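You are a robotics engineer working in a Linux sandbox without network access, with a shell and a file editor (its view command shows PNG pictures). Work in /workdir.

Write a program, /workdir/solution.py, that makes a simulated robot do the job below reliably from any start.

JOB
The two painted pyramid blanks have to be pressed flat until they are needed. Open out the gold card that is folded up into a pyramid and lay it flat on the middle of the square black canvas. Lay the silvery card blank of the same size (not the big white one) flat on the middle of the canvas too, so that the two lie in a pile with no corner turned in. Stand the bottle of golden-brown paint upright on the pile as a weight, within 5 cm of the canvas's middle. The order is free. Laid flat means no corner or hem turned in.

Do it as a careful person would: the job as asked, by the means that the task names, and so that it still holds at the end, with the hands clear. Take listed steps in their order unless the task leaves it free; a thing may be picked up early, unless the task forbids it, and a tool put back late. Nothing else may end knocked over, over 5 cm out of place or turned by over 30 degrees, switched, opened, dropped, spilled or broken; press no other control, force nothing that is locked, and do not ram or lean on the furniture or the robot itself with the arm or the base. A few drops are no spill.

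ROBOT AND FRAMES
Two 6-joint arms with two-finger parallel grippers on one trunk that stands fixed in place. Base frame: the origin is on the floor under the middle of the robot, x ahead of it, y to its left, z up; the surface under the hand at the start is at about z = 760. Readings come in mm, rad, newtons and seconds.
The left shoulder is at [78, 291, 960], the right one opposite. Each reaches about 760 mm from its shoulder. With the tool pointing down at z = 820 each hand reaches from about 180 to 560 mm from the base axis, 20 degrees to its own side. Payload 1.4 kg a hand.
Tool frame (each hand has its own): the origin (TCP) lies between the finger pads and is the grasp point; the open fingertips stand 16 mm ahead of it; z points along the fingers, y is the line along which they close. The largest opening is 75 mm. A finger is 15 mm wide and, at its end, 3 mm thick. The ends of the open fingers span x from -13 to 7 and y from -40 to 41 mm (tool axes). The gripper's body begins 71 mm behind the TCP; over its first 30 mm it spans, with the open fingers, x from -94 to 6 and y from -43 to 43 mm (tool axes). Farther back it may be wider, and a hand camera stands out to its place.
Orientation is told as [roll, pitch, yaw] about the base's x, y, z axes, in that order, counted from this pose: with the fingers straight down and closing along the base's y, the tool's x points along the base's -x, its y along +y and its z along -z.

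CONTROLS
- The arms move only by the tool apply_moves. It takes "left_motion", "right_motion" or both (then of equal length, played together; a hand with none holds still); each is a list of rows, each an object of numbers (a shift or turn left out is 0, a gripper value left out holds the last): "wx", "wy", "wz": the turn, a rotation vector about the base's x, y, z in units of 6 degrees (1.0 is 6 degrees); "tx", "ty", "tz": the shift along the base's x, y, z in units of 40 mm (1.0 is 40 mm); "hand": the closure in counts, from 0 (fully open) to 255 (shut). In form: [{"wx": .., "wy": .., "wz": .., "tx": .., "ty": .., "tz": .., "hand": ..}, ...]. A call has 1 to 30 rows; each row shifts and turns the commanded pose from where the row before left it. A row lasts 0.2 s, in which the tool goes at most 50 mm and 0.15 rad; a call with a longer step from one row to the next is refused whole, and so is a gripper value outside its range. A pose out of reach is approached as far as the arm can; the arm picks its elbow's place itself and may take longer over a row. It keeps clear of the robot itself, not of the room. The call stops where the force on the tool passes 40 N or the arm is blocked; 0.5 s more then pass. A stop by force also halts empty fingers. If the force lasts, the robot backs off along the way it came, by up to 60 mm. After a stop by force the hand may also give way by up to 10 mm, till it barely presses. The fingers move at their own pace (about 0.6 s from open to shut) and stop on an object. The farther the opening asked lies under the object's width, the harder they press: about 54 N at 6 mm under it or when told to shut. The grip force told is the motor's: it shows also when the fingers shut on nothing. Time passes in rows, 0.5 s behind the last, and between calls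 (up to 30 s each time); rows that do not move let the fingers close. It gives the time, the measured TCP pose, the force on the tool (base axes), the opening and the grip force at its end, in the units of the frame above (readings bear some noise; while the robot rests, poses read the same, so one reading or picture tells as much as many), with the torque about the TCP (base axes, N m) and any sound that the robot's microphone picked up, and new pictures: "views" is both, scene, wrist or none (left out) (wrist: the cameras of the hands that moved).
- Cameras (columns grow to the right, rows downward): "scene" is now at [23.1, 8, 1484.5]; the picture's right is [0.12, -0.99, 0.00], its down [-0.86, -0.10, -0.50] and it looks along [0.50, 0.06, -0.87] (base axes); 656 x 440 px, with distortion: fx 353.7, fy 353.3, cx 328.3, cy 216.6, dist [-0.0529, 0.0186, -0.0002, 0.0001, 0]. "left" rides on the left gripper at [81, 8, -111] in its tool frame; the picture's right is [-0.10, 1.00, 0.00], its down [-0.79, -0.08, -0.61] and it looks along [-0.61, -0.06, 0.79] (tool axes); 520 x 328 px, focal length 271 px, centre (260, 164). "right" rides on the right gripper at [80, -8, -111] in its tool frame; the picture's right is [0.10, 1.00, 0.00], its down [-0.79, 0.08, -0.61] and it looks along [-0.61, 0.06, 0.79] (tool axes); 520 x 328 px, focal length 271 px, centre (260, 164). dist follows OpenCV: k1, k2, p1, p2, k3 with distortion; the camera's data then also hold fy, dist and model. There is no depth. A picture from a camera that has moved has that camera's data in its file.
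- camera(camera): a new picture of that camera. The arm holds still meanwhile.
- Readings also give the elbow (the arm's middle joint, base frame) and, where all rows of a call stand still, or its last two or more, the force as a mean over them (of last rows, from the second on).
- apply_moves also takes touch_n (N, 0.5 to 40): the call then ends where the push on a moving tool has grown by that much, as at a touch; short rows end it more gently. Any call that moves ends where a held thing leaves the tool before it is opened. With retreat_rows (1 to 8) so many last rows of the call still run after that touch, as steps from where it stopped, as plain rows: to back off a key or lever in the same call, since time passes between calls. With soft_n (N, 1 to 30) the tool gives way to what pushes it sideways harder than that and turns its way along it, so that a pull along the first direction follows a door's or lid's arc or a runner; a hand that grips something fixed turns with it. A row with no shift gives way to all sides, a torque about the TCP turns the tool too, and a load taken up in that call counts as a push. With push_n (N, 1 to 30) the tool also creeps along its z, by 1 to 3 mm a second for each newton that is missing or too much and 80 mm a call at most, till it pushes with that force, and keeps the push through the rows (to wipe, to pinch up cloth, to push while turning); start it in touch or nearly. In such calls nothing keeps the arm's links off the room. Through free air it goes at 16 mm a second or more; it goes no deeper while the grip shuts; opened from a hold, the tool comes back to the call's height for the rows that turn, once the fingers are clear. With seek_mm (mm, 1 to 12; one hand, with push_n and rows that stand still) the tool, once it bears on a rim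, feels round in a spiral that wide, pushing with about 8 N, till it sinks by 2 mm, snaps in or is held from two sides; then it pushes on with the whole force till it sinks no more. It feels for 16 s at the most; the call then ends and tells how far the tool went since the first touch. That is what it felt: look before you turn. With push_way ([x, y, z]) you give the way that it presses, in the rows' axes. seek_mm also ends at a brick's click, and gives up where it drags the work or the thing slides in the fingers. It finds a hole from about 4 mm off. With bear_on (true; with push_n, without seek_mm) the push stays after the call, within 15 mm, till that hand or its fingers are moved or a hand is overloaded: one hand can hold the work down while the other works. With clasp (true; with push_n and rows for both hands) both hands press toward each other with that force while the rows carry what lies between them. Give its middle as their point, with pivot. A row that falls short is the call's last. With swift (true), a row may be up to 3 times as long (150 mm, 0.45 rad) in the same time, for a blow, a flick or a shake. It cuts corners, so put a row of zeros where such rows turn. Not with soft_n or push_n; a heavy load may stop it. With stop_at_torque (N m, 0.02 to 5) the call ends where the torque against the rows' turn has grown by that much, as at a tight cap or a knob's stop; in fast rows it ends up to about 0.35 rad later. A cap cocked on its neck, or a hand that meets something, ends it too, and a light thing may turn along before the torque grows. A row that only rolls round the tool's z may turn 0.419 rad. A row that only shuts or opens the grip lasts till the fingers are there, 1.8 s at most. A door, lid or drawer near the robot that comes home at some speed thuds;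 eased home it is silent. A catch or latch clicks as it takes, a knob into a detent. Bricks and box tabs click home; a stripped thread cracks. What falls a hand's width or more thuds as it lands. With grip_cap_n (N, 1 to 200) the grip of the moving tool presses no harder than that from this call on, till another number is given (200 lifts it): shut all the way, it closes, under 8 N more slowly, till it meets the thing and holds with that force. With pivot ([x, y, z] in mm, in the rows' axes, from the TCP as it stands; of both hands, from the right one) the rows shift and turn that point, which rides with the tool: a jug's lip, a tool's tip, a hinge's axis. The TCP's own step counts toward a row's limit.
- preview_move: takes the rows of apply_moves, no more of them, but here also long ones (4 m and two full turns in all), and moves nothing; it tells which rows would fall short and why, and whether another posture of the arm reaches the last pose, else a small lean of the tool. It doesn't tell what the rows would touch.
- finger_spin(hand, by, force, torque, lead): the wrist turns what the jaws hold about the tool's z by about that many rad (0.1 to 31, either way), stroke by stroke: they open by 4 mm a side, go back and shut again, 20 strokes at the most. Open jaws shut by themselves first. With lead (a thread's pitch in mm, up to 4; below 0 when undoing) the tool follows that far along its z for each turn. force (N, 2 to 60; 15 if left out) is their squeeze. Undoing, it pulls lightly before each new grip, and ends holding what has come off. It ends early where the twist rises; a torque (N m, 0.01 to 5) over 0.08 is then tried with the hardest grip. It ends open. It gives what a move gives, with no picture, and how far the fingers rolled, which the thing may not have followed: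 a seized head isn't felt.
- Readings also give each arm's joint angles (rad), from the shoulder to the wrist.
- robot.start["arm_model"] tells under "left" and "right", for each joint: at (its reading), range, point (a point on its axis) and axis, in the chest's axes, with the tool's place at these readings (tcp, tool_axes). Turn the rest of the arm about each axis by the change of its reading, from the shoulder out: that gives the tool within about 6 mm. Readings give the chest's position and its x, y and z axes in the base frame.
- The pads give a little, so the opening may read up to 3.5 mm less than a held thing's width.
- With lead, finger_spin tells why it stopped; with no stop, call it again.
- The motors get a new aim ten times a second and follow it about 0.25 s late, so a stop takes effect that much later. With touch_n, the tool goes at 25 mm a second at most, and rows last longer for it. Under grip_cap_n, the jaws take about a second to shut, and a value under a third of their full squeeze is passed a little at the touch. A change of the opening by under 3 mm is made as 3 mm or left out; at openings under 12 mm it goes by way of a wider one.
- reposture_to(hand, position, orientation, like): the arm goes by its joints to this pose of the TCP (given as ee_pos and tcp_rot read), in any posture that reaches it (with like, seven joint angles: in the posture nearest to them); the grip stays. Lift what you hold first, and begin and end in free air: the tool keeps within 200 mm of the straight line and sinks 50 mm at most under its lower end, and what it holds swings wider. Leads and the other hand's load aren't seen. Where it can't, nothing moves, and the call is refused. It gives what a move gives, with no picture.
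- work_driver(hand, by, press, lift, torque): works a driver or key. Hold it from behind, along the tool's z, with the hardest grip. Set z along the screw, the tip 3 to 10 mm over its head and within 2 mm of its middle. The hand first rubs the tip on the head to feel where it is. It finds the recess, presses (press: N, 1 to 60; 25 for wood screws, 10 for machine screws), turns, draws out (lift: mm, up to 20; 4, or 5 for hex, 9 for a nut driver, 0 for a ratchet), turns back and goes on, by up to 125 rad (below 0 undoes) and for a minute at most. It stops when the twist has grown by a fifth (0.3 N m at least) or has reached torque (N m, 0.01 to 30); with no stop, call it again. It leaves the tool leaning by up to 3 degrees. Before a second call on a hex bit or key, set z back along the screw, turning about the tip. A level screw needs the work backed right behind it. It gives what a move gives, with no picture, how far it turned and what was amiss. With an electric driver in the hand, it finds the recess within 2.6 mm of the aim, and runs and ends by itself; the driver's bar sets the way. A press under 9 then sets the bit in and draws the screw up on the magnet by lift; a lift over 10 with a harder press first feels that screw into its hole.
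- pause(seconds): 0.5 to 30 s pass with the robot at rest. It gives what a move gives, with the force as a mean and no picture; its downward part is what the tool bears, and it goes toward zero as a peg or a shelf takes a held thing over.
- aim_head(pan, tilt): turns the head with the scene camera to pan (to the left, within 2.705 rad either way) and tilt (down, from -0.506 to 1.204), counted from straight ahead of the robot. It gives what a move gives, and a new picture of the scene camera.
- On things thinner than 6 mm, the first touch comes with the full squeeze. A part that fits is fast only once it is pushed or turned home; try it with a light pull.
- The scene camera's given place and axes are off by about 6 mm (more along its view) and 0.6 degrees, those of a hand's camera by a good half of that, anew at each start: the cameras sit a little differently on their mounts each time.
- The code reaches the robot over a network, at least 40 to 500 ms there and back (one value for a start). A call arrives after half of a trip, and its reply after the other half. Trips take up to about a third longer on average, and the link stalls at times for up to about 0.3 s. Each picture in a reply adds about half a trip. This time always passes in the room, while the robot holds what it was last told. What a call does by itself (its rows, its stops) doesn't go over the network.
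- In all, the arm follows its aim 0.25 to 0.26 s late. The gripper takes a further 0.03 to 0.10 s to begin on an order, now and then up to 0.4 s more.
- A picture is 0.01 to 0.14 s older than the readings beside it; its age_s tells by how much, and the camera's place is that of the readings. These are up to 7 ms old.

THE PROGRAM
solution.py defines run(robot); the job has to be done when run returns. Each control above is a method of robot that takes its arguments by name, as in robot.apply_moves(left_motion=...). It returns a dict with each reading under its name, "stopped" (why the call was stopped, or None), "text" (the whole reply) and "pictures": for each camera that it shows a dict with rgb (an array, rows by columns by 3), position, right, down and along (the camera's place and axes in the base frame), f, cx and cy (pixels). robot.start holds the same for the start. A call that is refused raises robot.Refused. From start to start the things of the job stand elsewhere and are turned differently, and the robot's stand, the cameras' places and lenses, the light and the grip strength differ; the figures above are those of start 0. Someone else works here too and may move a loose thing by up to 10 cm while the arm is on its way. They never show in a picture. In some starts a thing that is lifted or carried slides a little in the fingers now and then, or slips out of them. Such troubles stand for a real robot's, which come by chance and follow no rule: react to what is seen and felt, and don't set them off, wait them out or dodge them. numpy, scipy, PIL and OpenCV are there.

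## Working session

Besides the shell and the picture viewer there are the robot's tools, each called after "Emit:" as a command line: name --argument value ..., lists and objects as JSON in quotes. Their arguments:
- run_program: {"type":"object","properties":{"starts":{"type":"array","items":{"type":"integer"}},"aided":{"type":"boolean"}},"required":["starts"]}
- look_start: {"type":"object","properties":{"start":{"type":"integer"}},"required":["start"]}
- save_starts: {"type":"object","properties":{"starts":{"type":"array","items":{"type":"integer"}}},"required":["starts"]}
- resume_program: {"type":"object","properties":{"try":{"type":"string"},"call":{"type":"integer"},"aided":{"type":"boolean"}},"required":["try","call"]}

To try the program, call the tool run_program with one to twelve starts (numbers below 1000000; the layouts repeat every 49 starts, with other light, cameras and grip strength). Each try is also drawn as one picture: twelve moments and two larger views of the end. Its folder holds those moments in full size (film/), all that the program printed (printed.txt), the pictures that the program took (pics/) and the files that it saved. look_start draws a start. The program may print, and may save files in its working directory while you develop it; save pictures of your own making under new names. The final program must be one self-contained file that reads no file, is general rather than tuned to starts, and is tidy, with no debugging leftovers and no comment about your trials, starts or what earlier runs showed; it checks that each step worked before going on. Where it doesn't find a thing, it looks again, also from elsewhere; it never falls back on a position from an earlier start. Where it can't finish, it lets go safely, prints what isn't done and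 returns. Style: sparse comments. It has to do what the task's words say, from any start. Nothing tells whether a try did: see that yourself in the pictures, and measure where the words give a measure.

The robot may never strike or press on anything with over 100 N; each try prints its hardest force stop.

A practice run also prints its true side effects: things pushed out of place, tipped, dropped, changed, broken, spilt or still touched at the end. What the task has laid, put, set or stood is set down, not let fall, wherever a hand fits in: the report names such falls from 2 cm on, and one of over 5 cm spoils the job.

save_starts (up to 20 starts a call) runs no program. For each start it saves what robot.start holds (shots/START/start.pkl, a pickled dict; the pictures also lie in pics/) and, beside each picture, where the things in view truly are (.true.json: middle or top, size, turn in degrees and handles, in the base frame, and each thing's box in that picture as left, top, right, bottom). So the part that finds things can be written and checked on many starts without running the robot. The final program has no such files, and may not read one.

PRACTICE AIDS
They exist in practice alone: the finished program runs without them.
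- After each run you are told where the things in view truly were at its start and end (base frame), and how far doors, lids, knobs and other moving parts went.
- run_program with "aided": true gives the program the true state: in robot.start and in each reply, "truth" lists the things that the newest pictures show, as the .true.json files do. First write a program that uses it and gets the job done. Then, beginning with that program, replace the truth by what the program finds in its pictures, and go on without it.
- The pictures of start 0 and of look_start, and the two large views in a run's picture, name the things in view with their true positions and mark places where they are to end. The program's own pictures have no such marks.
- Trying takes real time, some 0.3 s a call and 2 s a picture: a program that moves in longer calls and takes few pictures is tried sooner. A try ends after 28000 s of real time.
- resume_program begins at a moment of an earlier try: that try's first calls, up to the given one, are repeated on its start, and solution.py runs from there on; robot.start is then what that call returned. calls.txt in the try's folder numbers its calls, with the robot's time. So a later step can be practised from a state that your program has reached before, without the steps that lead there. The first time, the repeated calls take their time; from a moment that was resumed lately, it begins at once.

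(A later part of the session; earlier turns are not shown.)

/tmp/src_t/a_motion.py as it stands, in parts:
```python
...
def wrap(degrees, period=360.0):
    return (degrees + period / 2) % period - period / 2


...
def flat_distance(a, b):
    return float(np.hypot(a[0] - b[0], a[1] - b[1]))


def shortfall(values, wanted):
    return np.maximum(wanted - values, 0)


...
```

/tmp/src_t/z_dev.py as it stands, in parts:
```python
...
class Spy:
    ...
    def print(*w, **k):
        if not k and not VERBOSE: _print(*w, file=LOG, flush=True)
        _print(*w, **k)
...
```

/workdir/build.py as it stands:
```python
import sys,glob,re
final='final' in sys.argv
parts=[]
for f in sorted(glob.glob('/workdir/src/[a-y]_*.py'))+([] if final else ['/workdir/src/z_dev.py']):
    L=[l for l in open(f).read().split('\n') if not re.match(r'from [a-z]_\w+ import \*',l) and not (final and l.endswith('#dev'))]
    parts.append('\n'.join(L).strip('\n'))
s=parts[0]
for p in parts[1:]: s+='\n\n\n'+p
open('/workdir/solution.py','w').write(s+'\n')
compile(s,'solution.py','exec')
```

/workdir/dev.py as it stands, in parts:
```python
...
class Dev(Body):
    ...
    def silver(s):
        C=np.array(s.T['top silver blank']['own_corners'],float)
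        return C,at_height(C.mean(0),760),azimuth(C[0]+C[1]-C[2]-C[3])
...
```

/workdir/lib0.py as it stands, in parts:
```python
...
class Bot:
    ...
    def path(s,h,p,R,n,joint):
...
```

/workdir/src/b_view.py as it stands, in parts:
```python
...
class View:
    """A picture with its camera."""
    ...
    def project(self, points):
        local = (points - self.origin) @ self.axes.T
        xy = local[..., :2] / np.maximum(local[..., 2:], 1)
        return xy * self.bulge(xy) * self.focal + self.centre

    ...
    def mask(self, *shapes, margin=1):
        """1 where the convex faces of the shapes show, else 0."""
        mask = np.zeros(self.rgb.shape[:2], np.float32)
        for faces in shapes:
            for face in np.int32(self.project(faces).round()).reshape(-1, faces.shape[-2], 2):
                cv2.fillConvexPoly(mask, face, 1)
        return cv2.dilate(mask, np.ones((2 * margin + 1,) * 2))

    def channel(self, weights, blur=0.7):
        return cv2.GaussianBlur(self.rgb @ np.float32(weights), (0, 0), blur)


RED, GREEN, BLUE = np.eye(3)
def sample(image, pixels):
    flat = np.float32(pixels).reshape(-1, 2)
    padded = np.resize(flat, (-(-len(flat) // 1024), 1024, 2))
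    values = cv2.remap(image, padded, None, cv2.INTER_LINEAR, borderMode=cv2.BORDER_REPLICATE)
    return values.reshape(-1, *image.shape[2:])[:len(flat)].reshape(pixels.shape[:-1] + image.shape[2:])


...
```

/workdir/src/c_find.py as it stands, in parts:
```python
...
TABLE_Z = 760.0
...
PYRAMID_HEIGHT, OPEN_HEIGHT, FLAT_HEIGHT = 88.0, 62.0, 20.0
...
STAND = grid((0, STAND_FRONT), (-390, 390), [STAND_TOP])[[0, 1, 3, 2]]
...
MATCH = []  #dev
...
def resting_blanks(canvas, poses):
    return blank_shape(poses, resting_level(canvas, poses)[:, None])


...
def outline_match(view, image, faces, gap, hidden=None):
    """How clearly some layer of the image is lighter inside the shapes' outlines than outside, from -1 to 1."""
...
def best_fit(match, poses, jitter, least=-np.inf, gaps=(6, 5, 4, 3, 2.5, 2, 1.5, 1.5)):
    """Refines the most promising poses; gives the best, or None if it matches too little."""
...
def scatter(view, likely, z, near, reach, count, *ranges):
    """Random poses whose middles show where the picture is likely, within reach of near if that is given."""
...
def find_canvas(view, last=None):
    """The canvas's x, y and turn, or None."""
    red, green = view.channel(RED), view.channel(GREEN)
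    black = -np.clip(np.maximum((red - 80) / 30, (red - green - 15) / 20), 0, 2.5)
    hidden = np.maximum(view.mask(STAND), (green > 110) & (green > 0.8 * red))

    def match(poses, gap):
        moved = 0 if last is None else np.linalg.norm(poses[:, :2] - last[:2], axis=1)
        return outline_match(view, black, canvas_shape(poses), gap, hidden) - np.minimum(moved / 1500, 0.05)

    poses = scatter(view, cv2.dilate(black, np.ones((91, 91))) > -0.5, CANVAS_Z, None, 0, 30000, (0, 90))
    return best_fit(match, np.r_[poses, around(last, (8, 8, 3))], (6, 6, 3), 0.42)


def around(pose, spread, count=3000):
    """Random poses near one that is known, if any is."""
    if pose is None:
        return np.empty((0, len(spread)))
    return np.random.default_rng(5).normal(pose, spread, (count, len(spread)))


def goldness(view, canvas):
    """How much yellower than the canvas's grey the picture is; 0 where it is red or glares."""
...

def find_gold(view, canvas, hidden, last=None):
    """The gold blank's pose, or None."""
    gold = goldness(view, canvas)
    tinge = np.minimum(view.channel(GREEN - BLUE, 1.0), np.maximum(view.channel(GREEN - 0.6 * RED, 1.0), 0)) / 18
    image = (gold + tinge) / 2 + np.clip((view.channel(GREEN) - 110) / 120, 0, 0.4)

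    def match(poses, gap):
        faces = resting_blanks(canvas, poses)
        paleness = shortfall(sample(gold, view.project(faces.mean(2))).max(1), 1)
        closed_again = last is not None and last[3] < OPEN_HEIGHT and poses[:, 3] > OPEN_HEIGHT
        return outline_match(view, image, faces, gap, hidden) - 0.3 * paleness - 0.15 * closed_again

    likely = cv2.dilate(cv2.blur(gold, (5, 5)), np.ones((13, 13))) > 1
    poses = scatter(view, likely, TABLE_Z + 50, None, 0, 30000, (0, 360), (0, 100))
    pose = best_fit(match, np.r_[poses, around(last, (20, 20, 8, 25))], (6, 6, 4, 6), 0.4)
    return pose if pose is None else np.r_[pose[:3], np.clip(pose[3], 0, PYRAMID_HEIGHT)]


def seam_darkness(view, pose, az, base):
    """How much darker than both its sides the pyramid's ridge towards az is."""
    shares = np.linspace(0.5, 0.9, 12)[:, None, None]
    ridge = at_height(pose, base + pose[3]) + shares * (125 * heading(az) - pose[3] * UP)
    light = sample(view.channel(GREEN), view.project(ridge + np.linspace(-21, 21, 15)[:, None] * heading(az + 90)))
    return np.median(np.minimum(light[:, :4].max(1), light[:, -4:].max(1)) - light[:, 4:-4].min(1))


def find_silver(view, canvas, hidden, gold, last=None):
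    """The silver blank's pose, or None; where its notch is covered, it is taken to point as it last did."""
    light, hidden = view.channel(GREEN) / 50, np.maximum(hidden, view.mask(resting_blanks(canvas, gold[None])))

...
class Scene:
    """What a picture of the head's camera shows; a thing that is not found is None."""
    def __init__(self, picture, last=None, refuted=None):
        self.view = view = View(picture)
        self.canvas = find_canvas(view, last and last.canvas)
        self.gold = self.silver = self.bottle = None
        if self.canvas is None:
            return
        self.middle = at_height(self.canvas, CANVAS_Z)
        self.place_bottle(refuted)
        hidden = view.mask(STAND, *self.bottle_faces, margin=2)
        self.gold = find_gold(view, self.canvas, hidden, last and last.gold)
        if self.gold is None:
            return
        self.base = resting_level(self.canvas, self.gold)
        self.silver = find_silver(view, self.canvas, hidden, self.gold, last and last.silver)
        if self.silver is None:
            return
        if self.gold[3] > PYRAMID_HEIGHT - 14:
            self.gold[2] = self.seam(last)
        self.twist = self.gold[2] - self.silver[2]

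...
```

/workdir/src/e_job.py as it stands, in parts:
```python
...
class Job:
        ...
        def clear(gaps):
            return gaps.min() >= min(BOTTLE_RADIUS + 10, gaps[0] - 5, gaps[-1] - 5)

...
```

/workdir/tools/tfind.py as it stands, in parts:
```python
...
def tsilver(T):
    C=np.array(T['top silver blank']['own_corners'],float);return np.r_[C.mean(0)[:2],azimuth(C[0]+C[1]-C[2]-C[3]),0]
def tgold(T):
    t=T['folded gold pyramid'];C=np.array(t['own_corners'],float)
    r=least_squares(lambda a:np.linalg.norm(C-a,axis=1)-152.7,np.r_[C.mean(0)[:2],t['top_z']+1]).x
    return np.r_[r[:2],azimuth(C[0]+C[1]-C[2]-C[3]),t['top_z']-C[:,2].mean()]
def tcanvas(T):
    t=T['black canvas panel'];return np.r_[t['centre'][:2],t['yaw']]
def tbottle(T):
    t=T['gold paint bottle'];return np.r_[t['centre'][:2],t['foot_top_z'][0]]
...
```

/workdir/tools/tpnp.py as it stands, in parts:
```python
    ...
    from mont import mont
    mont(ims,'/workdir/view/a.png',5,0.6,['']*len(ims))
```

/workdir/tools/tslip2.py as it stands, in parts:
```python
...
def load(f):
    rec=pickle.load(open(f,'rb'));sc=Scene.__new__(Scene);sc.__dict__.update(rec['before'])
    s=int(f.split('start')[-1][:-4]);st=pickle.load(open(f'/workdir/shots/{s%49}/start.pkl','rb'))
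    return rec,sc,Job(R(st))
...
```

```bash
cd /workdir && cat > tools/tglare.py <<'EOF'
"""python tools/tglare.py SRC OUT MEAN PART : the scene finders on recorded pictures brought to a mean brightness (0: as they are)."""
import sys, os, pickle, time, copy
os.environ['OMP_NUM_THREADS']=os.environ['OPENBLAS_NUM_THREADS']='1'
sys.path[:0]=['/workdir/'+sys.argv[1]]
import cv2; cv2.setNumThreads(1)
from c_find import *
import c_find
exec(open('/workdir/tools/tfind.py').read().split('from c_find import *')[1].split('def draw')[0])
S=pickle.load(open('/workdir/view/glare.pkl','rb')); want,part=int(sys.argv[3]),int(sys.argv[4])
fc,fb=c_find.find_canvas,c_find.find_bottle
class L: pass
out=[]
for i,(run,p,T,T0) in list(enumerate(S))[part::2]:
    im=cv2.imdecode(p['rgb'],1)
    if want:
        g=min(np.arange(0.4,2.6,0.02),key=lambda g:abs(np.clip(im[::4,::4]*g,0,255).mean()-want))
        im=np.uint8(np.clip(im*g,0,255))
    p=dict(p,rgb=im); last=None
    if T0:
        r=np.random.default_rng(i); last=L(); off=np.r_[-8,0,0]
        last.canvas=tcanvas(T0)+off; last.gold=tgold(T0)+np.r_[r.normal(size=2)*8,0,0]; last.silver=tsilver(T0)+np.r_[r.normal(size=2)*5,0,0]
        last.gold[3]=min(last.gold[3],88); last.twist=last.gold[2]-last.silver[2]; ts=tsilver(T)
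        if flat_distance(ts,last.silver)>150 or abs(wrap(ts[2]-last.silver[2]))>25: last.silver=ts+np.r_[18,-12,4,0]
    f=f'/workdir/view/cache/g{want}_{i}.pkl'; C=pickle.load(open(f,'rb')) if os.path.exists(f) else {}
    def cached(fn,name):
        def g(v,*a):
            k=(name,)+tuple(x for x in a if np.isscalar(x))
            if k not in C: C[k]=fn(v,*a)
            return C[k]
        return g
    c_find.find_canvas,c_find.find_bottle=cached(fc,'c'),cached(fb,'b')
    MATCH.clear(); s=Scene(p,last); pickle.dump(C,open(f,'wb'))
    out.append((i,run,T0 is None,s.canvas,s.gold,s.silver,s.bottle,tcanvas(T),tgold(T),tsilver(T),tbottle(T),MATCH[-2:]))
pickle.dump(out,open(f'/tmp/{sys.argv[2]}_{want}_{part}.pkl','wb'))
EOF
cat > tools/gcmp.py <<'EOF'
import pickle,numpy as np,sys
sys.path.insert(0,'/workdir/src')
from a_motion import wrap
np.set_printoptions(suppress=True,precision=1,linewidth=200)
def err(r):
    i,run,first,c,g,s,b,tc,tg,ts,tb,m=r
    if c is None or np.linalg.norm(c[:2]-tc[:2])>35: return [999]*7
    off=c[:2]-tc[:2]
    eg=[999,999,999] if g is None else [np.linalg.norm(g[:2]-off-tg[:2]),abs(wrap(g[2]-tg[2])),g[3]-min(tg[3],88)]
    es=[999,999] if s is None else [np.linalg.norm(s[:2]-off-ts[:2]),abs(wrap(s[2]-ts[2]))]
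    return [0]+eg+es+[999 if b is None else np.linalg.norm(b[:2]-off-tb[:2])]
for name in sys.argv[1].split(','):
    D=sorted((r for p in (0,1) for r in pickle.load(open(f'/tmp/{name}_{p}.pkl','rb'))),key=lambda r:r[0])
    E=np.array([err(r) for r in D]); ok=E[:,0]==0; e=E[ok]
    bad=(E[:,1]>30)|(E[:,2]>25)|(abs(E[:,3])>22); bs=(E[:,4]>30)|(E[:,5]>25)
    print(name,len(D),'no canvas',(~ok).sum(),'p50',np.percentile(abs(e),50,0),'p90',np.percentile(abs(e),90,0),'bad gold',(bad&ok).sum(),'none',(e[:,1]==999).sum(),'bad sil',(bs&ok&~bad).sum(),'bad bottle',(e[:,6]>20).sum())
    if len(sys.argv)>2:
        for r,x,f in zip(D,E,(bad|bs|(E[:,6]>20))):
            if f: print(' ',r[0],r[1],'first' if r[2] else '',x.round().astype(int).tolist(),np.round(np.float64(r[-1]),2).tolist(),'h',round(r[8][3]))
EOF
cat > /tmp/mk.py <<'EOF'
import pickle,numpy as np,collections
S=pickle.load(open('/workdir/view/set.pkl','rb'))
by=collections.OrderedDict()
for run,tag,p,T in S:
    if tag=='survey' and all(k in T for k in ('folded gold pyramid','top silver blank','black canvas panel','gold paint bottle')): by.setdefault(run,[]).append((p,T))
last={}
for run in by:
    if len(by[run])>=4: last[int(run.split('start')[1])]=run
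runs=list(last.values()); print(len(runs))
r=np.random.default_rng(0); out=[]
for run in runs:
    L=by[run]; picks={0 if r.random()<.5 else int(r.integers(1,len(L)))}|{int(r.integers(1,min(len(L),6)))}
    for k in sorted(picks):
        p,T=L[k]
        if T['top silver blank']['top_z']>800 or T['gold paint bottle']['tilt']>10: continue
        out.append((run,p,T,L[k-1][1] if k else None))
for name,ks in (('085_start305',(2,3,4)),('082_start305',(0,)),('082_start234',(0,1,2,3,4))):
    L=[(x[1]['scene'],x[2]) for x in pickle.load(open(f'/workdir/runs/{name}/rec.pkl','rb')) if x[0]=='survey']
    for k in ks:
        if k<len(L): out.append((name,L[k][0],L[k][1],L[k-1][1] if k else None))
print(len(out)); pickle.dump(out,open('/workdir/view/glare.pkl','wb'))
EOF
python /tmp/mk.py; rm -rf src_t; cp -r src src_t; time (python tools/tglare.py src_t base 193 0 & python tools/tglare.py src_t base 193 1; wait); python tools/gcmp.py base_193 v
```

```text
65
124
base_193 124 no canvas 30 p50 [  0.  999.  999.  999.  999.  999.    4.8] p90 [  0.  999.  999.  999.  999.  999.   12.1] bad gold 73 none 51 bad sil 0 bad bottle 0
  1 022_start0  [0, 532, 9, 59, 2, 1, 1] [0.44, 0.68] h 29
  2 023_start50 first [999, 999, 999, 999, 999, 999, 999] [0.34] h 86
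  3 023_start50  [999, 999, 999, 999, 999, 999, 999] [0.33] h 86
  4 023_start54  [0, 999, 999, 999, 999, 999, 6] [0.76, 0.31] h 83
  5 023_start54  [0, 999, 999, 999, 999, 999, 5] [0.76, 0.31] h 30
  6 024_start66  [0, 999, 999, 999, 999, 999, 3] [0.73, 0.35] h 2
  7 024_start97  [0, 3, 0, -24, 4, 0, 6] [0.48, 0.68] h 30
  10 025_start80  [999, 999, 999, 999, 999, 999, 999] [0.4] h 86
  11 025_start80  [0, 330, 37, 57, 6, 1, 4] [0.4, 0.59] h 31
  12 024_start87  [0, 999, 999, 999, 999, 999, 8] [0.72, 0.32] h 80
  13 024_start87  [0, 999, 999, 999, 999, 999, 3] [0.63, 0.38] h 2
  15 025_start72  [0, 999, 999, 999, 999, 999, 7] [0.8, 0.4] h 23
  16 032_start100 first [999, 999, 999, 999, 999, 999, 999] [0.28] h 86
  17 032_start100  [0, 999, 999, 999, 999, 999, 7] [0.69, 0.36] h 30
  18 026_start102 first [0, 999, 999, 999, 999, 999, 5] [0.8, 0.38] h 86
  19 026_start102  [0, 999, 999, 999, 999, 999, 5] [0.84, 0.39] h 32
  20 026_start104 first [999, 999, 999, 999, 999, 999, 999] [0.38] h 86
  21 026_start104  [999, 999, 999, 999, 999, 999, 999] [0.38] h 86
  22 026_start105  [999, 999, 999, 999, 999, 999, 999] [0.41] h 33
  23 026_start105  [999, 999, 999, 999, 999, 999, 999] [0.4] h 26
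  24 026_start106  [0, 999, 999, 999, 999, 999, 4] [0.78, 0.38] h 30
  25 026_start106  [999, 999, 999, 999, 999, 999, 999] [0.4] h 2
  26 058_start110  [999, 999, 999, 999, 999, 999, 999] [0.4] h 31
  27 058_start110  [999, 999, 999, 999, 999, 999, 999] [0.39] h 20
  28 032_start112  [0, 999, 999, 999, 999, 999, 4] [0.8, 0.32] h 32
  29 032_start112  [0, 999, 999, 999, 999, 999, 2] [0.71, 0.31] h 2
  30 032_start117  [0, 585, 17, 53, 6, 0, 9] [0.4, 0.69] h 35
  31 032_start117  [0, 999, 999, 999, 999, 999, 9] [0.73, 0.33] h 31
  32 058_start101 first [0, 999, 999, 999, 999, 999, 4] [0.78, 0.29] h 86
  33 058_start101  [0, 225, 122, -4, 5, 0, 4] [0.45, 0.99] h 77
  34 032_start103  [0, 999, 999, 999, 999, 999, 6] [0.75, 0.35] h 32
  35 032_start103  [0, 999, 999, 999, 999, 999, 5] [0.74, 0.3] h 20
  36 058_start98 first [0, 425, 90, -75, 999, 999, 6] [0.41, 0.42] h 86
  37 058_start98  [0, 430, 179, -74, 13, 1, 7] [0.43, 0.77] h 86
  38 032_start99  [0, 232, 140, -58, 2, 1, 3] [0.49, 0.82] h 86
  39 032_start99  [0, 253, 140, 45, 3, 1, 2] [0.45, 0.66] h 1
  40 033_start107 first [0, 999, 999, 999, 999, 999, 1] [0.72, 0.31] h 86
  41 033_start107  [0, 999, 999, 999, 999, 999, 3] [0.75, 0.25] h 26
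  43 034_start108  [0, 246, 106, 23, 2, 0, 13] [0.44, 0.59] h 19
  44 033_start109  [0, 453, 22, 6, 6, 1, 4] [0.45, 0.84] h 82
  46 034_start111 first [999, 999, 999, 999, 999, 999, 999] [0.4] h 86
  47 034_start111  [0, 242, 149, 6, 5, 1, 4] [0.48, 0.74] h 32
  49 033_start113  [0, 999, 999, 999, 999, 999, 2] [0.84, 0.26] h 30
  50 034_start114  [0, 210, 137, -58, 4, 1, 6] [0.47, 0.83] h 87
  51 034_start115  [999, 999, 999, 999, 999, 999, 999] [0.42] h 28
  52 034_start115  [999, 999, 999, 999, 999, 999, 999] [0.39] h 29
  53 034_start116 first [999, 999, 999, 999, 999, 999, 999] [0.38] h 86
  54 034_start116  [999, 999, 999, 999, 999, 999, 999] [0.39] h 3
  55 034_start118 first [0, 999, 999, 999, 999, 999, 5] [0.79, 0.29] h 86
  56 034_start118  [0, 999, 999, 999, 999, 999, 3] [0.72, 0.34] h 2
  58 034_start119  [0, 999, 999, 999, 999, 999, 3] [0.77, 0.4] h 25
  59 041_start120 first [999, 999, 999, 999, 999, 999, 999] [0.41] h 86
  60 041_start120  [999, 999, 999, 999, 999, 999, 999] [0.39] h 86
  61 034_start125  [0, 999, 999, 999, 999, 999, 3] [0.79, 0.36] h 86
  62 034_start125  [0, 245, 144, 12, 1, 0, 3] [0.48, 0.7] h 30
  63 041_start135 first [0, 999, 999, 999, 999, 999, 10] [0.77, 0.38] h 86
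  64 041_start135  [0, 999, 999, 999, 999, 999, 8] [0.79, 0.37] h 24
  65 038_start121 first [999, 999, 999, 999, 999, 999, 999] [0.3] h 86
  66 038_start121  [999, 999, 999, 999, 999, 999, 999] [0.41] h 30
  67 038_start122 first [0, 999, 999, 999, 999, 999, 1] [0.8, 0.35] h 86
  68 038_start122  [0, 999, 999, 999, 999, 999, 3] [0.79, 0.37] h 33
  72 038_start124  [0, 539, 121, 58, 2, 1, 1] [0.43, 0.69] h 2
  73 038_start126  [0, 999, 999, 999, 999, 999, 17] [0.76, 0.29] h 83
  74 038_start126  [0, 999, 999, 999, 999, 999, 12] [0.77, 0.38] h 28
  76 038_start127  [0, 999, 999, 999, 999, 999, 5] [0.74, 0.35] h 27
  77 041_start128  [999, 999, 999, 999, 999, 999, 999] [0.4] h 31
  78 041_start128  [999, 999, 999, 999, 999, 999, 999] [0.41] h 32
  79 038_start129  [999, 999, 999, 999, 999, 999, 999] [0.36] h 86
  80 038_start129  [999, 999, 999, 999, 999, 999, 999] [0.36] h 30
  82 041_start130  [0, 999, 999, 999, 999, 999, 14] [0.84, 0.36] h 30
  83 058_start131  [999, 999, 999, 999, 999, 999, 999] [0.37] h 83
  84 058_start131  [999, 999, 999, 999, 999, 999, 999] [0.37] h 30
  85 041_start132  [0, 999, 999, 999, 999, 999, 4] [0.86, 0.37] h 82
  86 041_start132  [0, 999, 999, 999, 999, 999, 6] [0.86, 0.27] h 27
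  87 041_start133  [0, 999, 999, 999, 999, 999, 2] [0.81, 0.33] h 33
  88 041_start134  [0, 999, 999, 999, 999, 999, 5] [0.72, 0.27] h 31
  89 041_start134  [0, 999, 999, 999, 999, 999, 5] [0.71, 0.39] h 31
  90 044_start137  [999, 999, 999, 999, 999, 999, 999] [0.4] h 1
  91 044_start138 first [999, 999, 999, 999, 999, 999, 999] [0.4] h 86
  92 051_start139  [0, 999, 999, 999, 999, 999, 5] [0.81, 0.33] h 30
  93 051_start139  [0, 999, 999, 999, 999, 999, 3] [0.74, 0.36] h 2
  94 044_start141  [0, 444, 11, 2, 2, 0, 9] [0.41, 0.77] h 86
  95 051_start142  [0, 999, 999, 999, 999, 999, 12] [0.71, 0.36] h 82
  96 051_start142  [999, 999, 999, 999, 999, 999, 999] [0.41] h 29
  97 058_start143  [0, 999, 999, 999, 999, 999, 14] [0.83, 0.35] h 81
  98 058_start143  [0, 999, 999, 999, 999, 999, 12] [0.83, 0.36] h 27
  99 051_start144  [0, 999, 999, 999, 999, 999, 1] [0.79, 0.31] h 27
  100 051_start144  [0, 241, 142, 26, 3, 0, 1] [0.49, 0.72] h 26
  101 051_start145 first [999, 999, 999, 999, 999, 999, 999] [0.33] h 86
  102 064_start244  [0, 999, 999, 999, 999, 999, 4] [0.85, 0.37] h 26
  103 064_start244  [0, 999, 999, 999, 999, 999, 2] [0.87, 0.38] h 23
  104 060_start293  [0, 85, 110, 60, 32, 159, 4] [0.43, 0.74] h 28
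  105 060_start293  [0, 2, 91, -13, 3, 0, 4] [0.42, 0.65] h 30
  108 064_start391  [0, 999, 999, 999, 999, 999, 7] [0.85, 0.35] h 30
  109 064_start195  [0, 86, 2, 6, 2, 2, 7] [0.42, 0.67] h 82
  110 064_start195  [0, 999, 999, 999, 999, 999, 9] [0.87, 0.32] h 28
  111 064_start207  [0, 999, 999, 999, 999, 999, 5] [0.84, 0.39] h 84
  116 085_start305  [0, 407, 16, 4, 1, 0, 3] [0.44, 0.85] h 83
  119 082_start234 first [0, 999, 999, 999, 999, 999, 5] [0.7, 0.37] h 86
  120 082_start234  [0, 999, 999, 999, 999, 999, 5] [0.73, 0.34] h 81
  121 082_start234  [0, 999, 999, 999, 999, 999, 5] [0.73, 0.35] h 28
  122 082_start234  [0, 191, 30, 1, 1, 0, 5] [0.4, 0.66] h 28
  123 082_start234  [0, 999, 999, 999, 999, 999, 2] [0.67, 0.27] h 3
real	1m36.068s
user	2m55.621s
sys	0m10.234s
```

```bash
cd /workdir && for m in 0 160 175 90; do (python tools/tglare.py src_t base $m 0 & python tools/tglare.py src_t base $m 1; wait); done; python tools/gcmp.py base_0,base_90,base_160,base_175
```

```text
base_0 124 no canvas 0 p50 [0.  3.3 0.5 1.5 2.3 0.5 5.8] p90 [ 0.   7.6  2.   3.5  5.3  1.1 12.1] bad gold 2 none 0 bad sil 0 bad bottle 0
base_90 124 no canvas 0 p50 [0.  3.4 0.5 1.5 2.  0.4 6.2] p90 [ 0.   8.5  2.   6.2  6.   1.1 11.7] bad gold 4 none 4 bad sil 0 bad bottle 0
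base_160 124 no canvas 0 p50 [0.  4.5 0.9 2.  3.  0.4 5.1] p90 [ 0.  14.9 10.4 13.7  6.   1.3 11.6] bad gold 13 none 4 bad sil 0 bad bottle 0
base_175 124 no canvas 0 p50 [0.  8.8 1.3 4.4 3.5 0.7 4.2] p90 [  0.  999.  999.  999.  999.  999.    9.6] bad gold 43 none 30 bad sil 0 bad bottle 0
```

```bash
cd /workdir && cat > tools/gshow.py <<'EOF'
"""python tools/gshow.py NAME MEAN i,j,k : crops with the found poses"""
from replay import *
S=pickle.load(open('/workdir/view/glare.pkl','rb')); want=int(sys.argv[2])
D={r[0]:r for p in (0,1) for r in pickle.load(open(f'/tmp/{sys.argv[1]}_{want}_{p}.pkl','rb'))}
ims=[]
for i in map(int,sys.argv[3].split(',')):
    run,p,T,T0=S[i]; im=cv2.imdecode(p['rgb'],1)
    if want:
        g=min(np.arange(0.4,2.6,0.02),key=lambda g:abs(np.clip(im[::4,::4]*g,0,255).mean()-want)); im=np.uint8(np.clip(im*g,0,255))
    v=View(dict(p,rgb=im)); r=D[i]; c=np.int32(v.project(np.r_[r[8][:2],790])); k=2
    big=cv2.resize(im[...,::-1],None,fx=k,fy=k,interpolation=cv2.INTER_CUBIC)
    if len(sys.argv)>4 and r[4] is not None:
        for f in resting_blanks(r[3],r[4][None])[0]: cv2.polylines(big,[np.int32((v.project(f)+.5)*k)],True,(255,0,0),1)
    big=cv2.copyMakeBorder(big,300,300,300,300,cv2.BORDER_CONSTANT)[c[1]*k+300-130:c[1]*k+300+150,c[0]*k+300-160:c[0]*k+300+160].copy()
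    cv2.putText(big,f'{i} g{g if want else 1:.2f}',(3,15),0,.5,(255,0,0),1); ims.append(big)
while len(ims)%5: ims.append(ims[0]*0)
cv2.imwrite('view/a.png',np.vstack([np.hstack(ims[a:a+5]) for a in range(0,len(ims),5)]))
EOF
python tools/gcmp.py base_160,base_0,base_90 v | cut -c1-110; PYTHONPATH=$PYTHONPATH:tools python tools/gshow.py base 175 1,4,5,6,12,13,18,19,28,29,32,33,36,37,39
```

```text
base_160 124 no canvas 0 p50 [0.  4.5 0.9 2.  3.  0.4 5.1] p90 [ 0.  14.9 10.4 13.7  6.   1.3 11.6] bad gold 1
  6 024_start66  [0, 999, 999, 999, 999, 999, 0] [0.92, 0.32] h 2
  16 032_start100 first [0, 37, 19, 2, 5, 0, 6] [0.53, 0.71] h 86
  17 032_start100  [0, 66, 1, 58, 6, 2, 6] [0.48, 0.79] h 30
  22 026_start105  [0, 4, 178, -13, 6, 1, 14] [0.51, 0.56] h 33
  31 032_start117  [0, 3, 90, -16, 4, 1, 9] [0.59, 0.61] h 31
  39 032_start99  [0, 999, 999, 999, 999, 999, 3] [0.87, 0.37] h 1
  41 033_start107  [0, 3, 91, -9, 2, 0, 3] [0.58, 0.72] h 26
  51 034_start115  [0, 57, 2, 60, 4, 1, 2] [0.48, 0.78] h 28
  54 034_start116  [0, 999, 999, 999, 999, 999, 1] [0.86, 0.4] h 3
  90 044_start137  [0, 999, 999, 999, 999, 999, 4] [0.87, 0.37] h 1
  107 064_start391 first [0, 10, 123, 1, 6, 1, 8] [0.56, 0.77] h 86
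  116 085_start305  [0, 408, 16, 2, 2, 0, 2] [0.44, 0.83] h 83
  117 085_start305  [0, 409, 13, 2, 2, 0, 3] [0.46, 0.84] h 83
base_0 124 no canvas 0 p50 [0.  3.3 0.5 1.5 2.3 0.5 5.8] p90 [ 0.   7.6  2.   3.5  5.3  1.1 12.1] bad gold 2 n
  116 085_start305  [0, 406, 14, 5, 2, 0, 3] [0.44, 0.85] h 83
  117 085_start305  [0, 404, 19, 4, 2, 0, 3] [0.45, 0.85] h 83
base_90 124 no canvas 0 p50 [0.  3.4 0.5 1.5 2.  0.4 6.2] p90 [ 0.   8.5  2.   6.2  6.   1.1 11.7] bad gold 4 
  115 085_start305  [0, 999, 999, 999, 999, 999, 5] [0.6, 0.4] h 86
  116 085_start305  [0, 999, 999, 999, 999, 999, 5] [0.59, 0.29] h 83
  117 085_start305  [0, 999, 999, 999, 999, 999, 4] [0.59, 0.28] h 83
  118 082_start305 first [0, 999, 999, 999, 999, 999, 5] [0.7, 0.39] h 86
```

View /workdir/view/a.png

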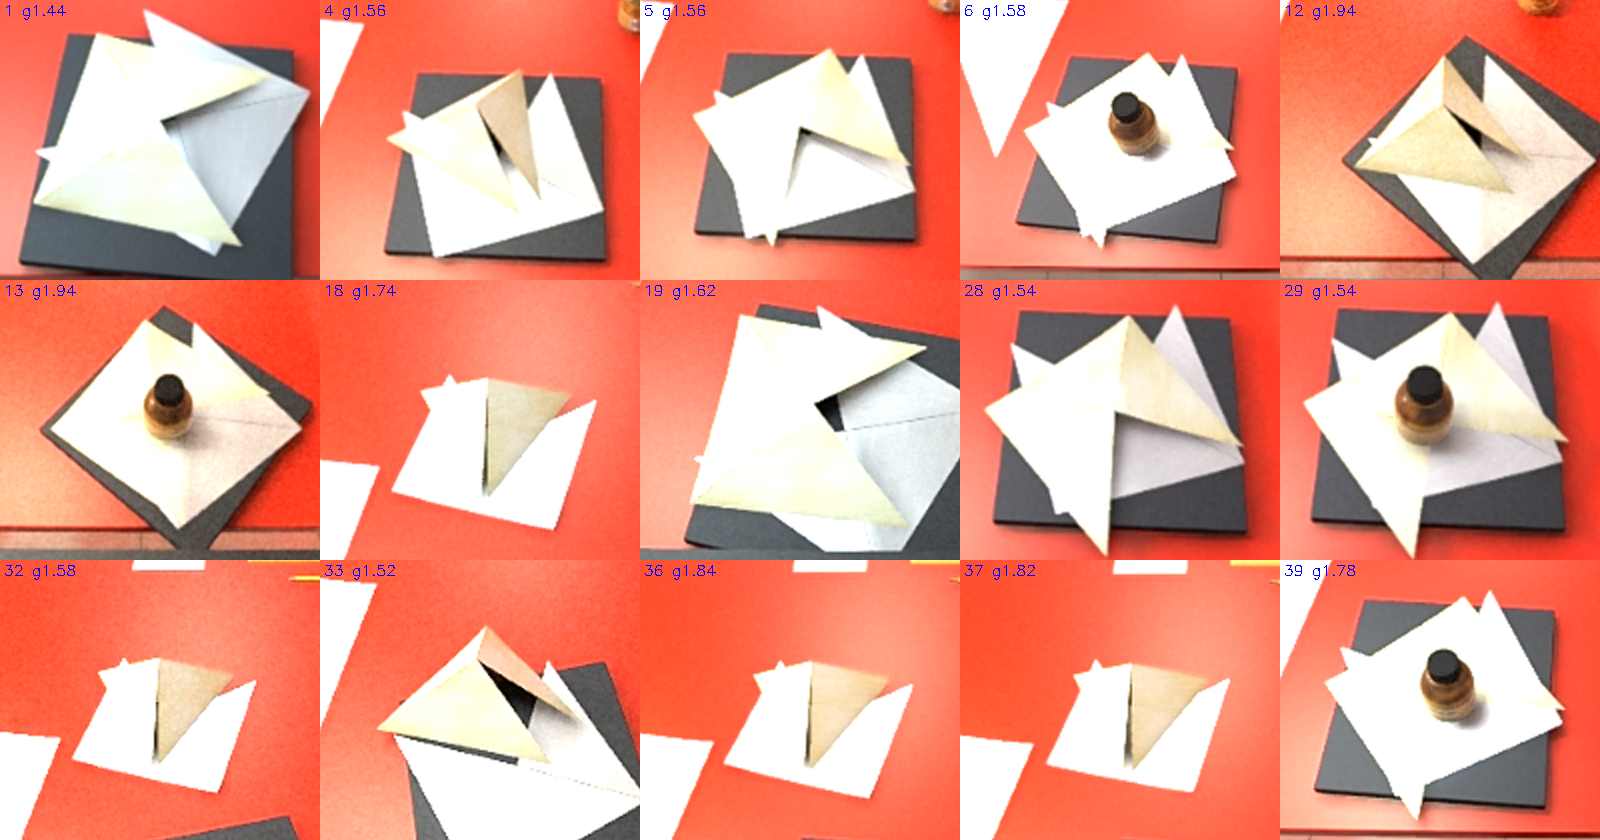

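```bash
cd /workdir && cat > /tmp/va.py <<'EOF'
import sys,shutil,os,re
name=sys.argv[1]; P=dict(a.split('=') for a in sys.argv[2:])
d=f'/workdir/src_t'; shutil.rmtree(d,ignore_errors=True); shutil.copytree('/workdir/src',d)
s=open(d+'/c_find.py').read()
a=s.index('def find_gold('); b=s.index('def seam_darkness')
new='''def find_gold(view, canvas, hidden, last=None):
    """The gold blank's pose, or None; near where the cards last were, glare may hide its colour."""
    gold, glare = goldness(view, canvas), np.clip((view.channel(BLUE, 1.0) - 244) / 10, 0, 1)
    tinge = np.minimum(view.channel(GREEN - BLUE, 1.0), np.maximum(view.channel(GREEN - 0.6 * RED, 1.0), 0)) / 18
    image = (gold + tinge) / 2 + np.clip((view.channel(GREEN) - 110) / 120, 0, 0.4)
    image = %(img)s
    before = last and last.gold

    def match(poses, gap):
        faces = resting_blanks(canvas, poses)
        middles, score = view.project(faces.mean(2)), outline_match(view, image, faces, gap, hidden)
        tint = sample(gold, middles)
        if last:
            moved = np.linalg.norm(poses[:, None, :2] - [last.gold[:2], last.silver[:2]], axis=-1).min(1)
            near = np.interp(moved, (100, 200), (1, 0))
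            tint = tint + near[:, None] * sample(glare, middles)
            score += %(near)s * near
            if last.gold[3] < OPEN_HEIGHT:
                score -= 0.15 * (poses[:, 3] > OPEN_HEIGHT)
                score -= np.interp(abs(wrap(poses[:, 2] - last.gold[2])), (30, 70), (0, %(turn)s))
        return score - 0.3 * shortfall(tint.max(1), 1)

    likely = cv2.dilate(cv2.blur(gold, (5, 5)), np.ones((13, 13))) > 1
    poses = scatter(view, likely, TABLE_Z + 50, None, 0, 30000, (0, 360), (0, 100))
    pose = best_fit(match, np.r_[poses, around(before, (20, 20, 8, 25))], (6, 6, 4, 6), %(thr)s)
    return pose if pose is None else np.r_[pose[:3], np.clip(pose[3], 0, PYRAMID_HEIGHT)]


''' % {**dict(img='np.dstack([image, 0.8 * glare])',near='0.1',turn='0.08',thr='0.4'),**P}
s=s[:a]+new+s[b:]
s=s.replace('find_gold(view, self.canvas, hidden, last and last.gold)','find_gold(view, self.canvas, hidden, last)')
open(d+'/c_find.py','w').write(s)
EOF
cat > /tmp/go.sh <<'EOF'
cd /workdir; n=$1; shift; ms=$1; shift
for m in $ms; do (python tools/tglare.py src_t $n $m 0 & python tools/tglare.py src_t $n $m 1; wait); python tools/gcmp.py ${n}_$m; done
EOF
python /tmp/va.py A; bash /tmp/go.sh A "160 175"; python /tmp/va.py B "img=image + 0.5 * glare"; bash /tmp/go.sh B "160 175"
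```

```text
A_160 124 no canvas 0 p50 [0.  4.7 0.6 1.6 3.  0.4 5.1] p90 [ 0.   9.4  2.5  6.6  5.7  1.  11.6] bad gold 1 none 0 bad sil 0 bad bottle 0
A_175 124 no canvas 0 p50 [0.  5.6 0.7 1.9 3.  0.5 4.2] p90 [ 0.  10.4  2.5 11.2  6.6  1.2  9.6] bad gold 4 none 0 bad sil 0 bad bottle 0
B_160 124 no canvas 0 p50 [0.  4.9 0.6 1.7 2.9 0.4 5.1] p90 [ 0.   9.7  2.   7.6  5.5  1.2 11.6] bad gold 1 none 0 bad sil 0 bad bottle 0
B_175 124 no canvas 0 p50 [0.  6.3 0.8 2.1 2.9 0.5 4.2] p90 [ 0.  12.4  3.1 19.1  6.9  1.5  9.6] bad gold 11 none 3 bad sil 0 bad bottle 0
```

```bash
cd /workdir && python /tmp/va.py A; bash /tmp/go.sh A "0 193 90"; python tools/gcmp.py A_0,A_160,A_175,A_193 v | grep -v '\[999' | cut -c1-100
```

```text
A_0 124 no canvas 0 p50 [0.  3.1 0.6 1.5 2.2 0.4 5.8] p90 [ 0.   7.2  1.9  3.6  5.5  1.1 12.1] bad gold 0 none 0 bad sil 0 bad bottle 0
A_193 124 no canvas 30 p50 [0.  5.9 1.7 3.8 3.4 0.6 4.8] p90 [  0.  468.6 121.3  21.9  12.1   4.9  12.1] bad gold 20 none 4 bad sil 0 bad bottle 0
A_90 124 no canvas 0 p50 [0.  3.6 0.5 1.5 2.  0.4 6.2] p90 [ 0.   9.1  3.   5.7  5.6  1.  11.7] bad gold 4 none 2 bad sil 0 bad bottle 0
A_0 124 no canvas 0 p50 [0.  3.1 0.6 1.5 2.2 0.4 5.8] p90 [ 0.   7.2  1.9  3.6  5.5  1.1 12.1] bad g
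A_160 124 no canvas 0 p50 [0.  4.7 0.6 1.6 3.  0.4 5.1] p90 [ 0.   9.4  2.5  6.6  5.7  1.  11.6] bad
  116 085_start305  [0, 408, 20, 1, 2, 0, 2] [0.46, 0.83] h 83
A_175 124 no canvas 0 p50 [0.  5.6 0.7 1.9 3.  0.5 4.2] p90 [ 0.  10.4  2.5 11.2  6.6  1.2  9.6] bad
  17 032_start100  [0, 8, 1, -22, 7, 3, 5] [0.65, 0.61] h 30
  84 058_start131  [0, 9, 3, -28, 7, 1, 2] [0.66, 0.68] h 30
  86 041_start132  [0, 4, 0, -23, 1, 0, 6] [0.76, 0.71] h 27
  116 085_start305  [0, 58, 159, -61, 14, 68, 3] [0.52, 0.46] h 83
A_193 124 no canvas 30 p50 [0.  5.9 1.7 3.8 3.4 0.6 4.8] p90 [  0.  468.6 121.3  21.9  12.1   4.9  1
  11 025_start80  [0, 999, 999, 999, 999, 999, 4] [0.37] h 31
  12 024_start87  [0, 527, 116, 7, 2, 0, 8] [0.41, 0.84] h 80
  17 032_start100  [0, 7, 80, -30, 8, 5, 7] [0.55, 0.53] h 30
  32 058_start101 first [0, 999, 999, 999, 999, 999, 4] [0.29] h 86
  33 058_start101  [0, 227, 122, -5, 5, 0, 4] [0.49, 0.99] h 77
  36 058_start98 first [0, 428, 88, -66, 999, 999, 6] [0.45, 0.43] h 86
  38 032_start99  [0, 30, 166, -65, 70, 28, 3] [0.58, 0.52] h 86
  40 033_start107 first [0, 481, 62, 2, 999, 999, 1] [0.43, 0.3] h 86
  47 034_start111  [0, 243, 149, 6, 5, 1, 4] [0.5, 0.74] h 32
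  50 034_start114  [0, 39, 163, -69, 999, 999, 6] [0.58, 0.41] h 87
  55 034_start118 first [0, 999, 999, 999, 999, 999, 5] [0.35] h 86
  61 034_start125  [0, 643, 16, -11, 3, 0, 3] [0.48, 0.84] h 86
  63 041_start135 first [0, 48, 22, 2, 5, 1, 10] [0.46, 0.67] h 86
  73 038_start126  [0, 999, 999, 999, 999, 999, 17] [0.39] h 83
  92 051_start139  [0, 5, 3, -23, 2, 1, 5] [0.63, 0.6] h 30
  94 044_start141  [0, 439, 9, 2, 2, 0, 9] [0.41, 0.77] h 86
  95 051_start142  [0, 531, 98, 5, 2, 0, 12] [0.42, 0.84] h 82
  97 058_start143  [0, 615, 120, 7, 3, 0, 14] [0.4, 0.81] h 81
  116 085_start305  [0, 56, 159, -70, 13, 68, 3] [0.55, 0.47] h 83
  120 082_start234  [0, 514, 125, 6, 3, 1, 5] [0.41, 0.82] h 81
```

```bash
cd /workdir && PYTHONPATH=$PYTHONPATH:tools python tools/gshow.py A 193 116,117,12,33,38,50,61,73,94,95,97,120,32,36,47 d; cat > /tmp/t9.py <<'EOF'
import sys; sys.path[:0]=['/workdir/src_t']
import pickle
from c_find import *
import c_find
np.set_printoptions(suppress=True,precision=2,linewidth=200)
S=pickle.load(open('/workdir/view/glare.pkl','rb')); want=193
D={r[0]:r for p in (0,1) for r in pickle.load(open(f'/tmp/A_{want}_{p}.pkl','rb'))}
class L: pass
bf=c_find.best_fit
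for i in (116,117,12,33,38,50,61,73,94,95,97,120):
    run,p,T,T0=S[i]; im=cv2.imdecode(p['rgb'],1)
    g=min(np.arange(0.4,2.6,0.02),key=lambda g:abs(np.clip(im[::4,::4]*g,0,255).mean()-want)); im=np.uint8(np.clip(im*g,0,255))
    v=View(dict(p,rgb=im)); r=D[i]; t=r[8].copy(); t[:2]+=r[3][:2]-r[7][:2]
    last=L(); last.gold=t+[0,300,0,0]; last.silver=r[9]
    c_find.best_fit=lambda match,poses,j,least: bf(match,around(t,(6,6,4,4)),(3,3,2,3),-1)
    q=find_gold(v,r[3],v.mask(STAND),last); print(i,(q-t).round(),round(MATCH[-1],2),'was',round(r[-1][0],2))
EOF
python /tmp/t9.py
```

```text
116 [ 3.  3. -1.  0.] 0.62 was 0.55
117 [ 3.  2. -1.  0.] 0.62 was 0.62
12 [ 1. -3. -1.  2.] 0.65 was 0.41
33 [-3. -7.  1.  4.] 0.54 was 0.49
38 [ 5. -1. -0.  2.] 0.57 was 0.58
50 [ 8.  2. -4.  0.] 0.58 was 0.58
61 [ 2. -3.  1.  2.] 0.63 was 0.48
73 [13. -2.  1.  5.] 0.54 was 0.39
94 [-0. -5.  1.  2.] 0.76 was 0.41
95 [15. -4.  5.  6.] 0.59 was 0.42
97 [11. -0.  0.  6.] 0.49 was 0.4
120 [-0. -3. -2.  3.] 0.7 was 0.41
```

View /workdir/view/a.png

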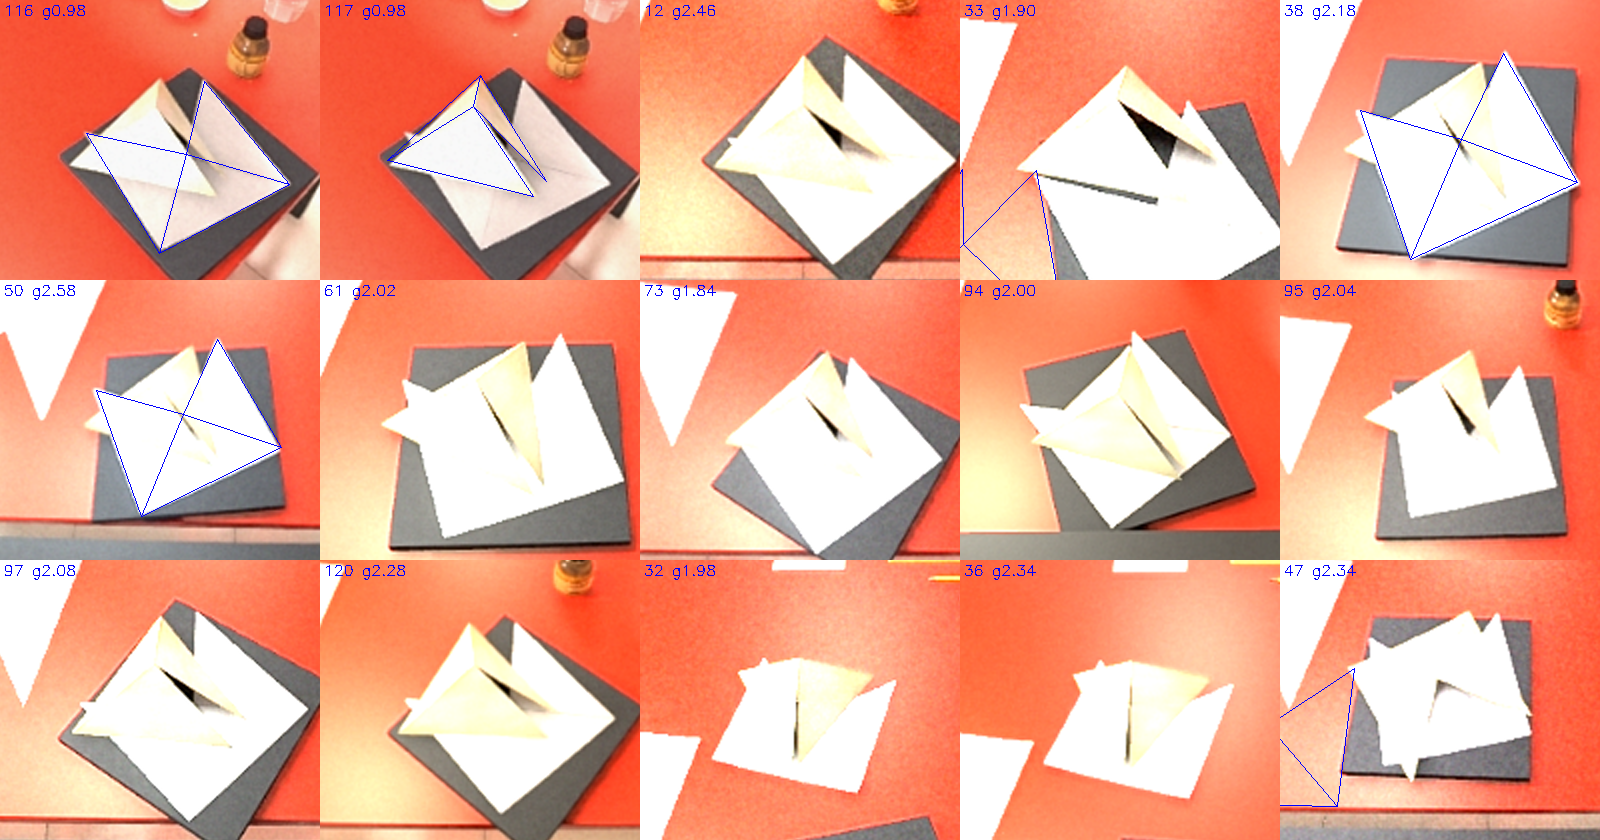

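```bash
cd /workdir && cat > /tmp/ed2.py <<'EOF'
import sys; sys.path.insert(0,'tools')
from ed import *
s=open('src/c_find.py').read()
a=s.index('def find_gold('); b=s.index('def seam_darkness')
new='''def find_gold(view, canvas, hidden, last=None):
    """The gold blank's pose, or None; near where the last scene had the cards, glare may hide its colour."""
    gold, glare = goldness(view, canvas), np.clip((view.channel(BLUE, 1.0) - 244) / 10, 0, 1)
    tinge = np.minimum(view.channel(GREEN - BLUE, 1.0), np.maximum(view.channel(GREEN - 0.6 * RED, 1.0), 0)) / 18
    image = np.dstack([(gold + tinge) / 2 + np.clip((view.channel(GREEN) - 110) / 120, 0, 0.4), 0.8 * glare])

    def match(poses, gap):
        faces = resting_blanks(canvas, poses)
        middles, score = view.project(faces.mean(2)), outline_match(view, image, faces, gap, hidden)
        tint = sample(gold, middles)
        if last:
            gone = np.linalg.norm(poses[:, None, :2] - [last.gold[:2], last.silver[:2]], axis=-1).min(1)
            near = np.interp(gone, (100, 200), (1, 0))
            tint, score = tint + near[:, None] * sample(glare, middles), score + 0.1 * near
        if last and last.gold[3] < OPEN_HEIGHT:
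            turned = abs(wrap(poses[:, 2] - last.gold[2]))
            score -= 0.15 * (poses[:, 3] > OPEN_HEIGHT) + np.interp(turned, (30, 70), (0, 0.08))
        return score - 0.3 * shortfall(tint.max(1), 1)

    likely = cv2.dilate(cv2.blur(gold, (5, 5)), np.ones((13, 13))) > 1
    poses = scatter(view, likely, TABLE_Z + 50, None, 0, 30000, (0, 360), (0, 100))
    if last:
        riding = scatter(view, view.channel(GREEN) > 110, TABLE_Z + 50, last.silver, 90, 12000, (0, 360), (76, 90))
        poses = np.r_[poses, riding, around(last.gold, (20, 20, 8, 25))]
    pose = best_fit(match, poses, (6, 6, 4, 6), 0.4)
    return pose if pose is None else np.r_[pose[:3], np.clip(pose[3], 0, PYRAMID_HEIGHT)]


'''
s=s[:a]+new+s[b:]
s=s.replace('find_gold(view, self.canvas, hidden, last and last.gold)','find_gold(view, self.canvas, hidden, last)')
s=s.replace('np.maximum((red - 80) / 30,','np.maximum((red - max(view.black, 80)) / 30,')
open('src/c_find.py','w').write(s)
EOF
python /tmp/ed2.py; rm -rf src_t; cp -r src src_t; rm view/cache/g193_*; bash /tmp/go.sh C "193 175 160 0"
```

```text
C_193 124 no canvas 1 p50 [0.  6.8 1.3 2.5 3.4 0.6 4.1] p90 [ 0.  29.2 20.  11.9 11.1  3.4 10.6] bad gold 15 none 3 bad sil 0 bad bottle 1
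C_175 124 no canvas 0 p50 [0.  5.1 0.6 1.9 2.9 0.5 4.2] p90 [ 0.  11.1  2.7  9.8  6.1  1.2  9.6] bad gold 5 none 0 bad sil 0 bad bottle 0
C_160 124 no canvas 0 p50 [0.  4.6 0.6 1.8 3.1 0.4 5.1] p90 [ 0.   8.7  2.2  7.2  5.7  1.1 11.6] bad gold 0 none 0 bad sil 0 bad bottle 0
C_0 124 no canvas 0 p50 [0.  3.1 0.6 1.5 2.2 0.4 5.8] p90 [ 0.   6.9  2.   3.1  5.5  1.1 12.1] bad gold 0 none 0 bad sil 0 bad bottle 0
```

```bash
cd /workdir && python build.py && cp /tmp/new0.pkl /tmp/old0.pkl && cp /tmp/new1.pkl /tmp/old1.pkl && (nohup python tools/tset.py src_t /tmp/new0.pkl 2 0 >/tmp/l0 2>&1 &) ; (nohup python tools/tset.py src_t /tmp/new1.pkl 2 1 >/tmp/l1 2>&1 &) ; sleep 2; echo ok
```

```text
ok
```

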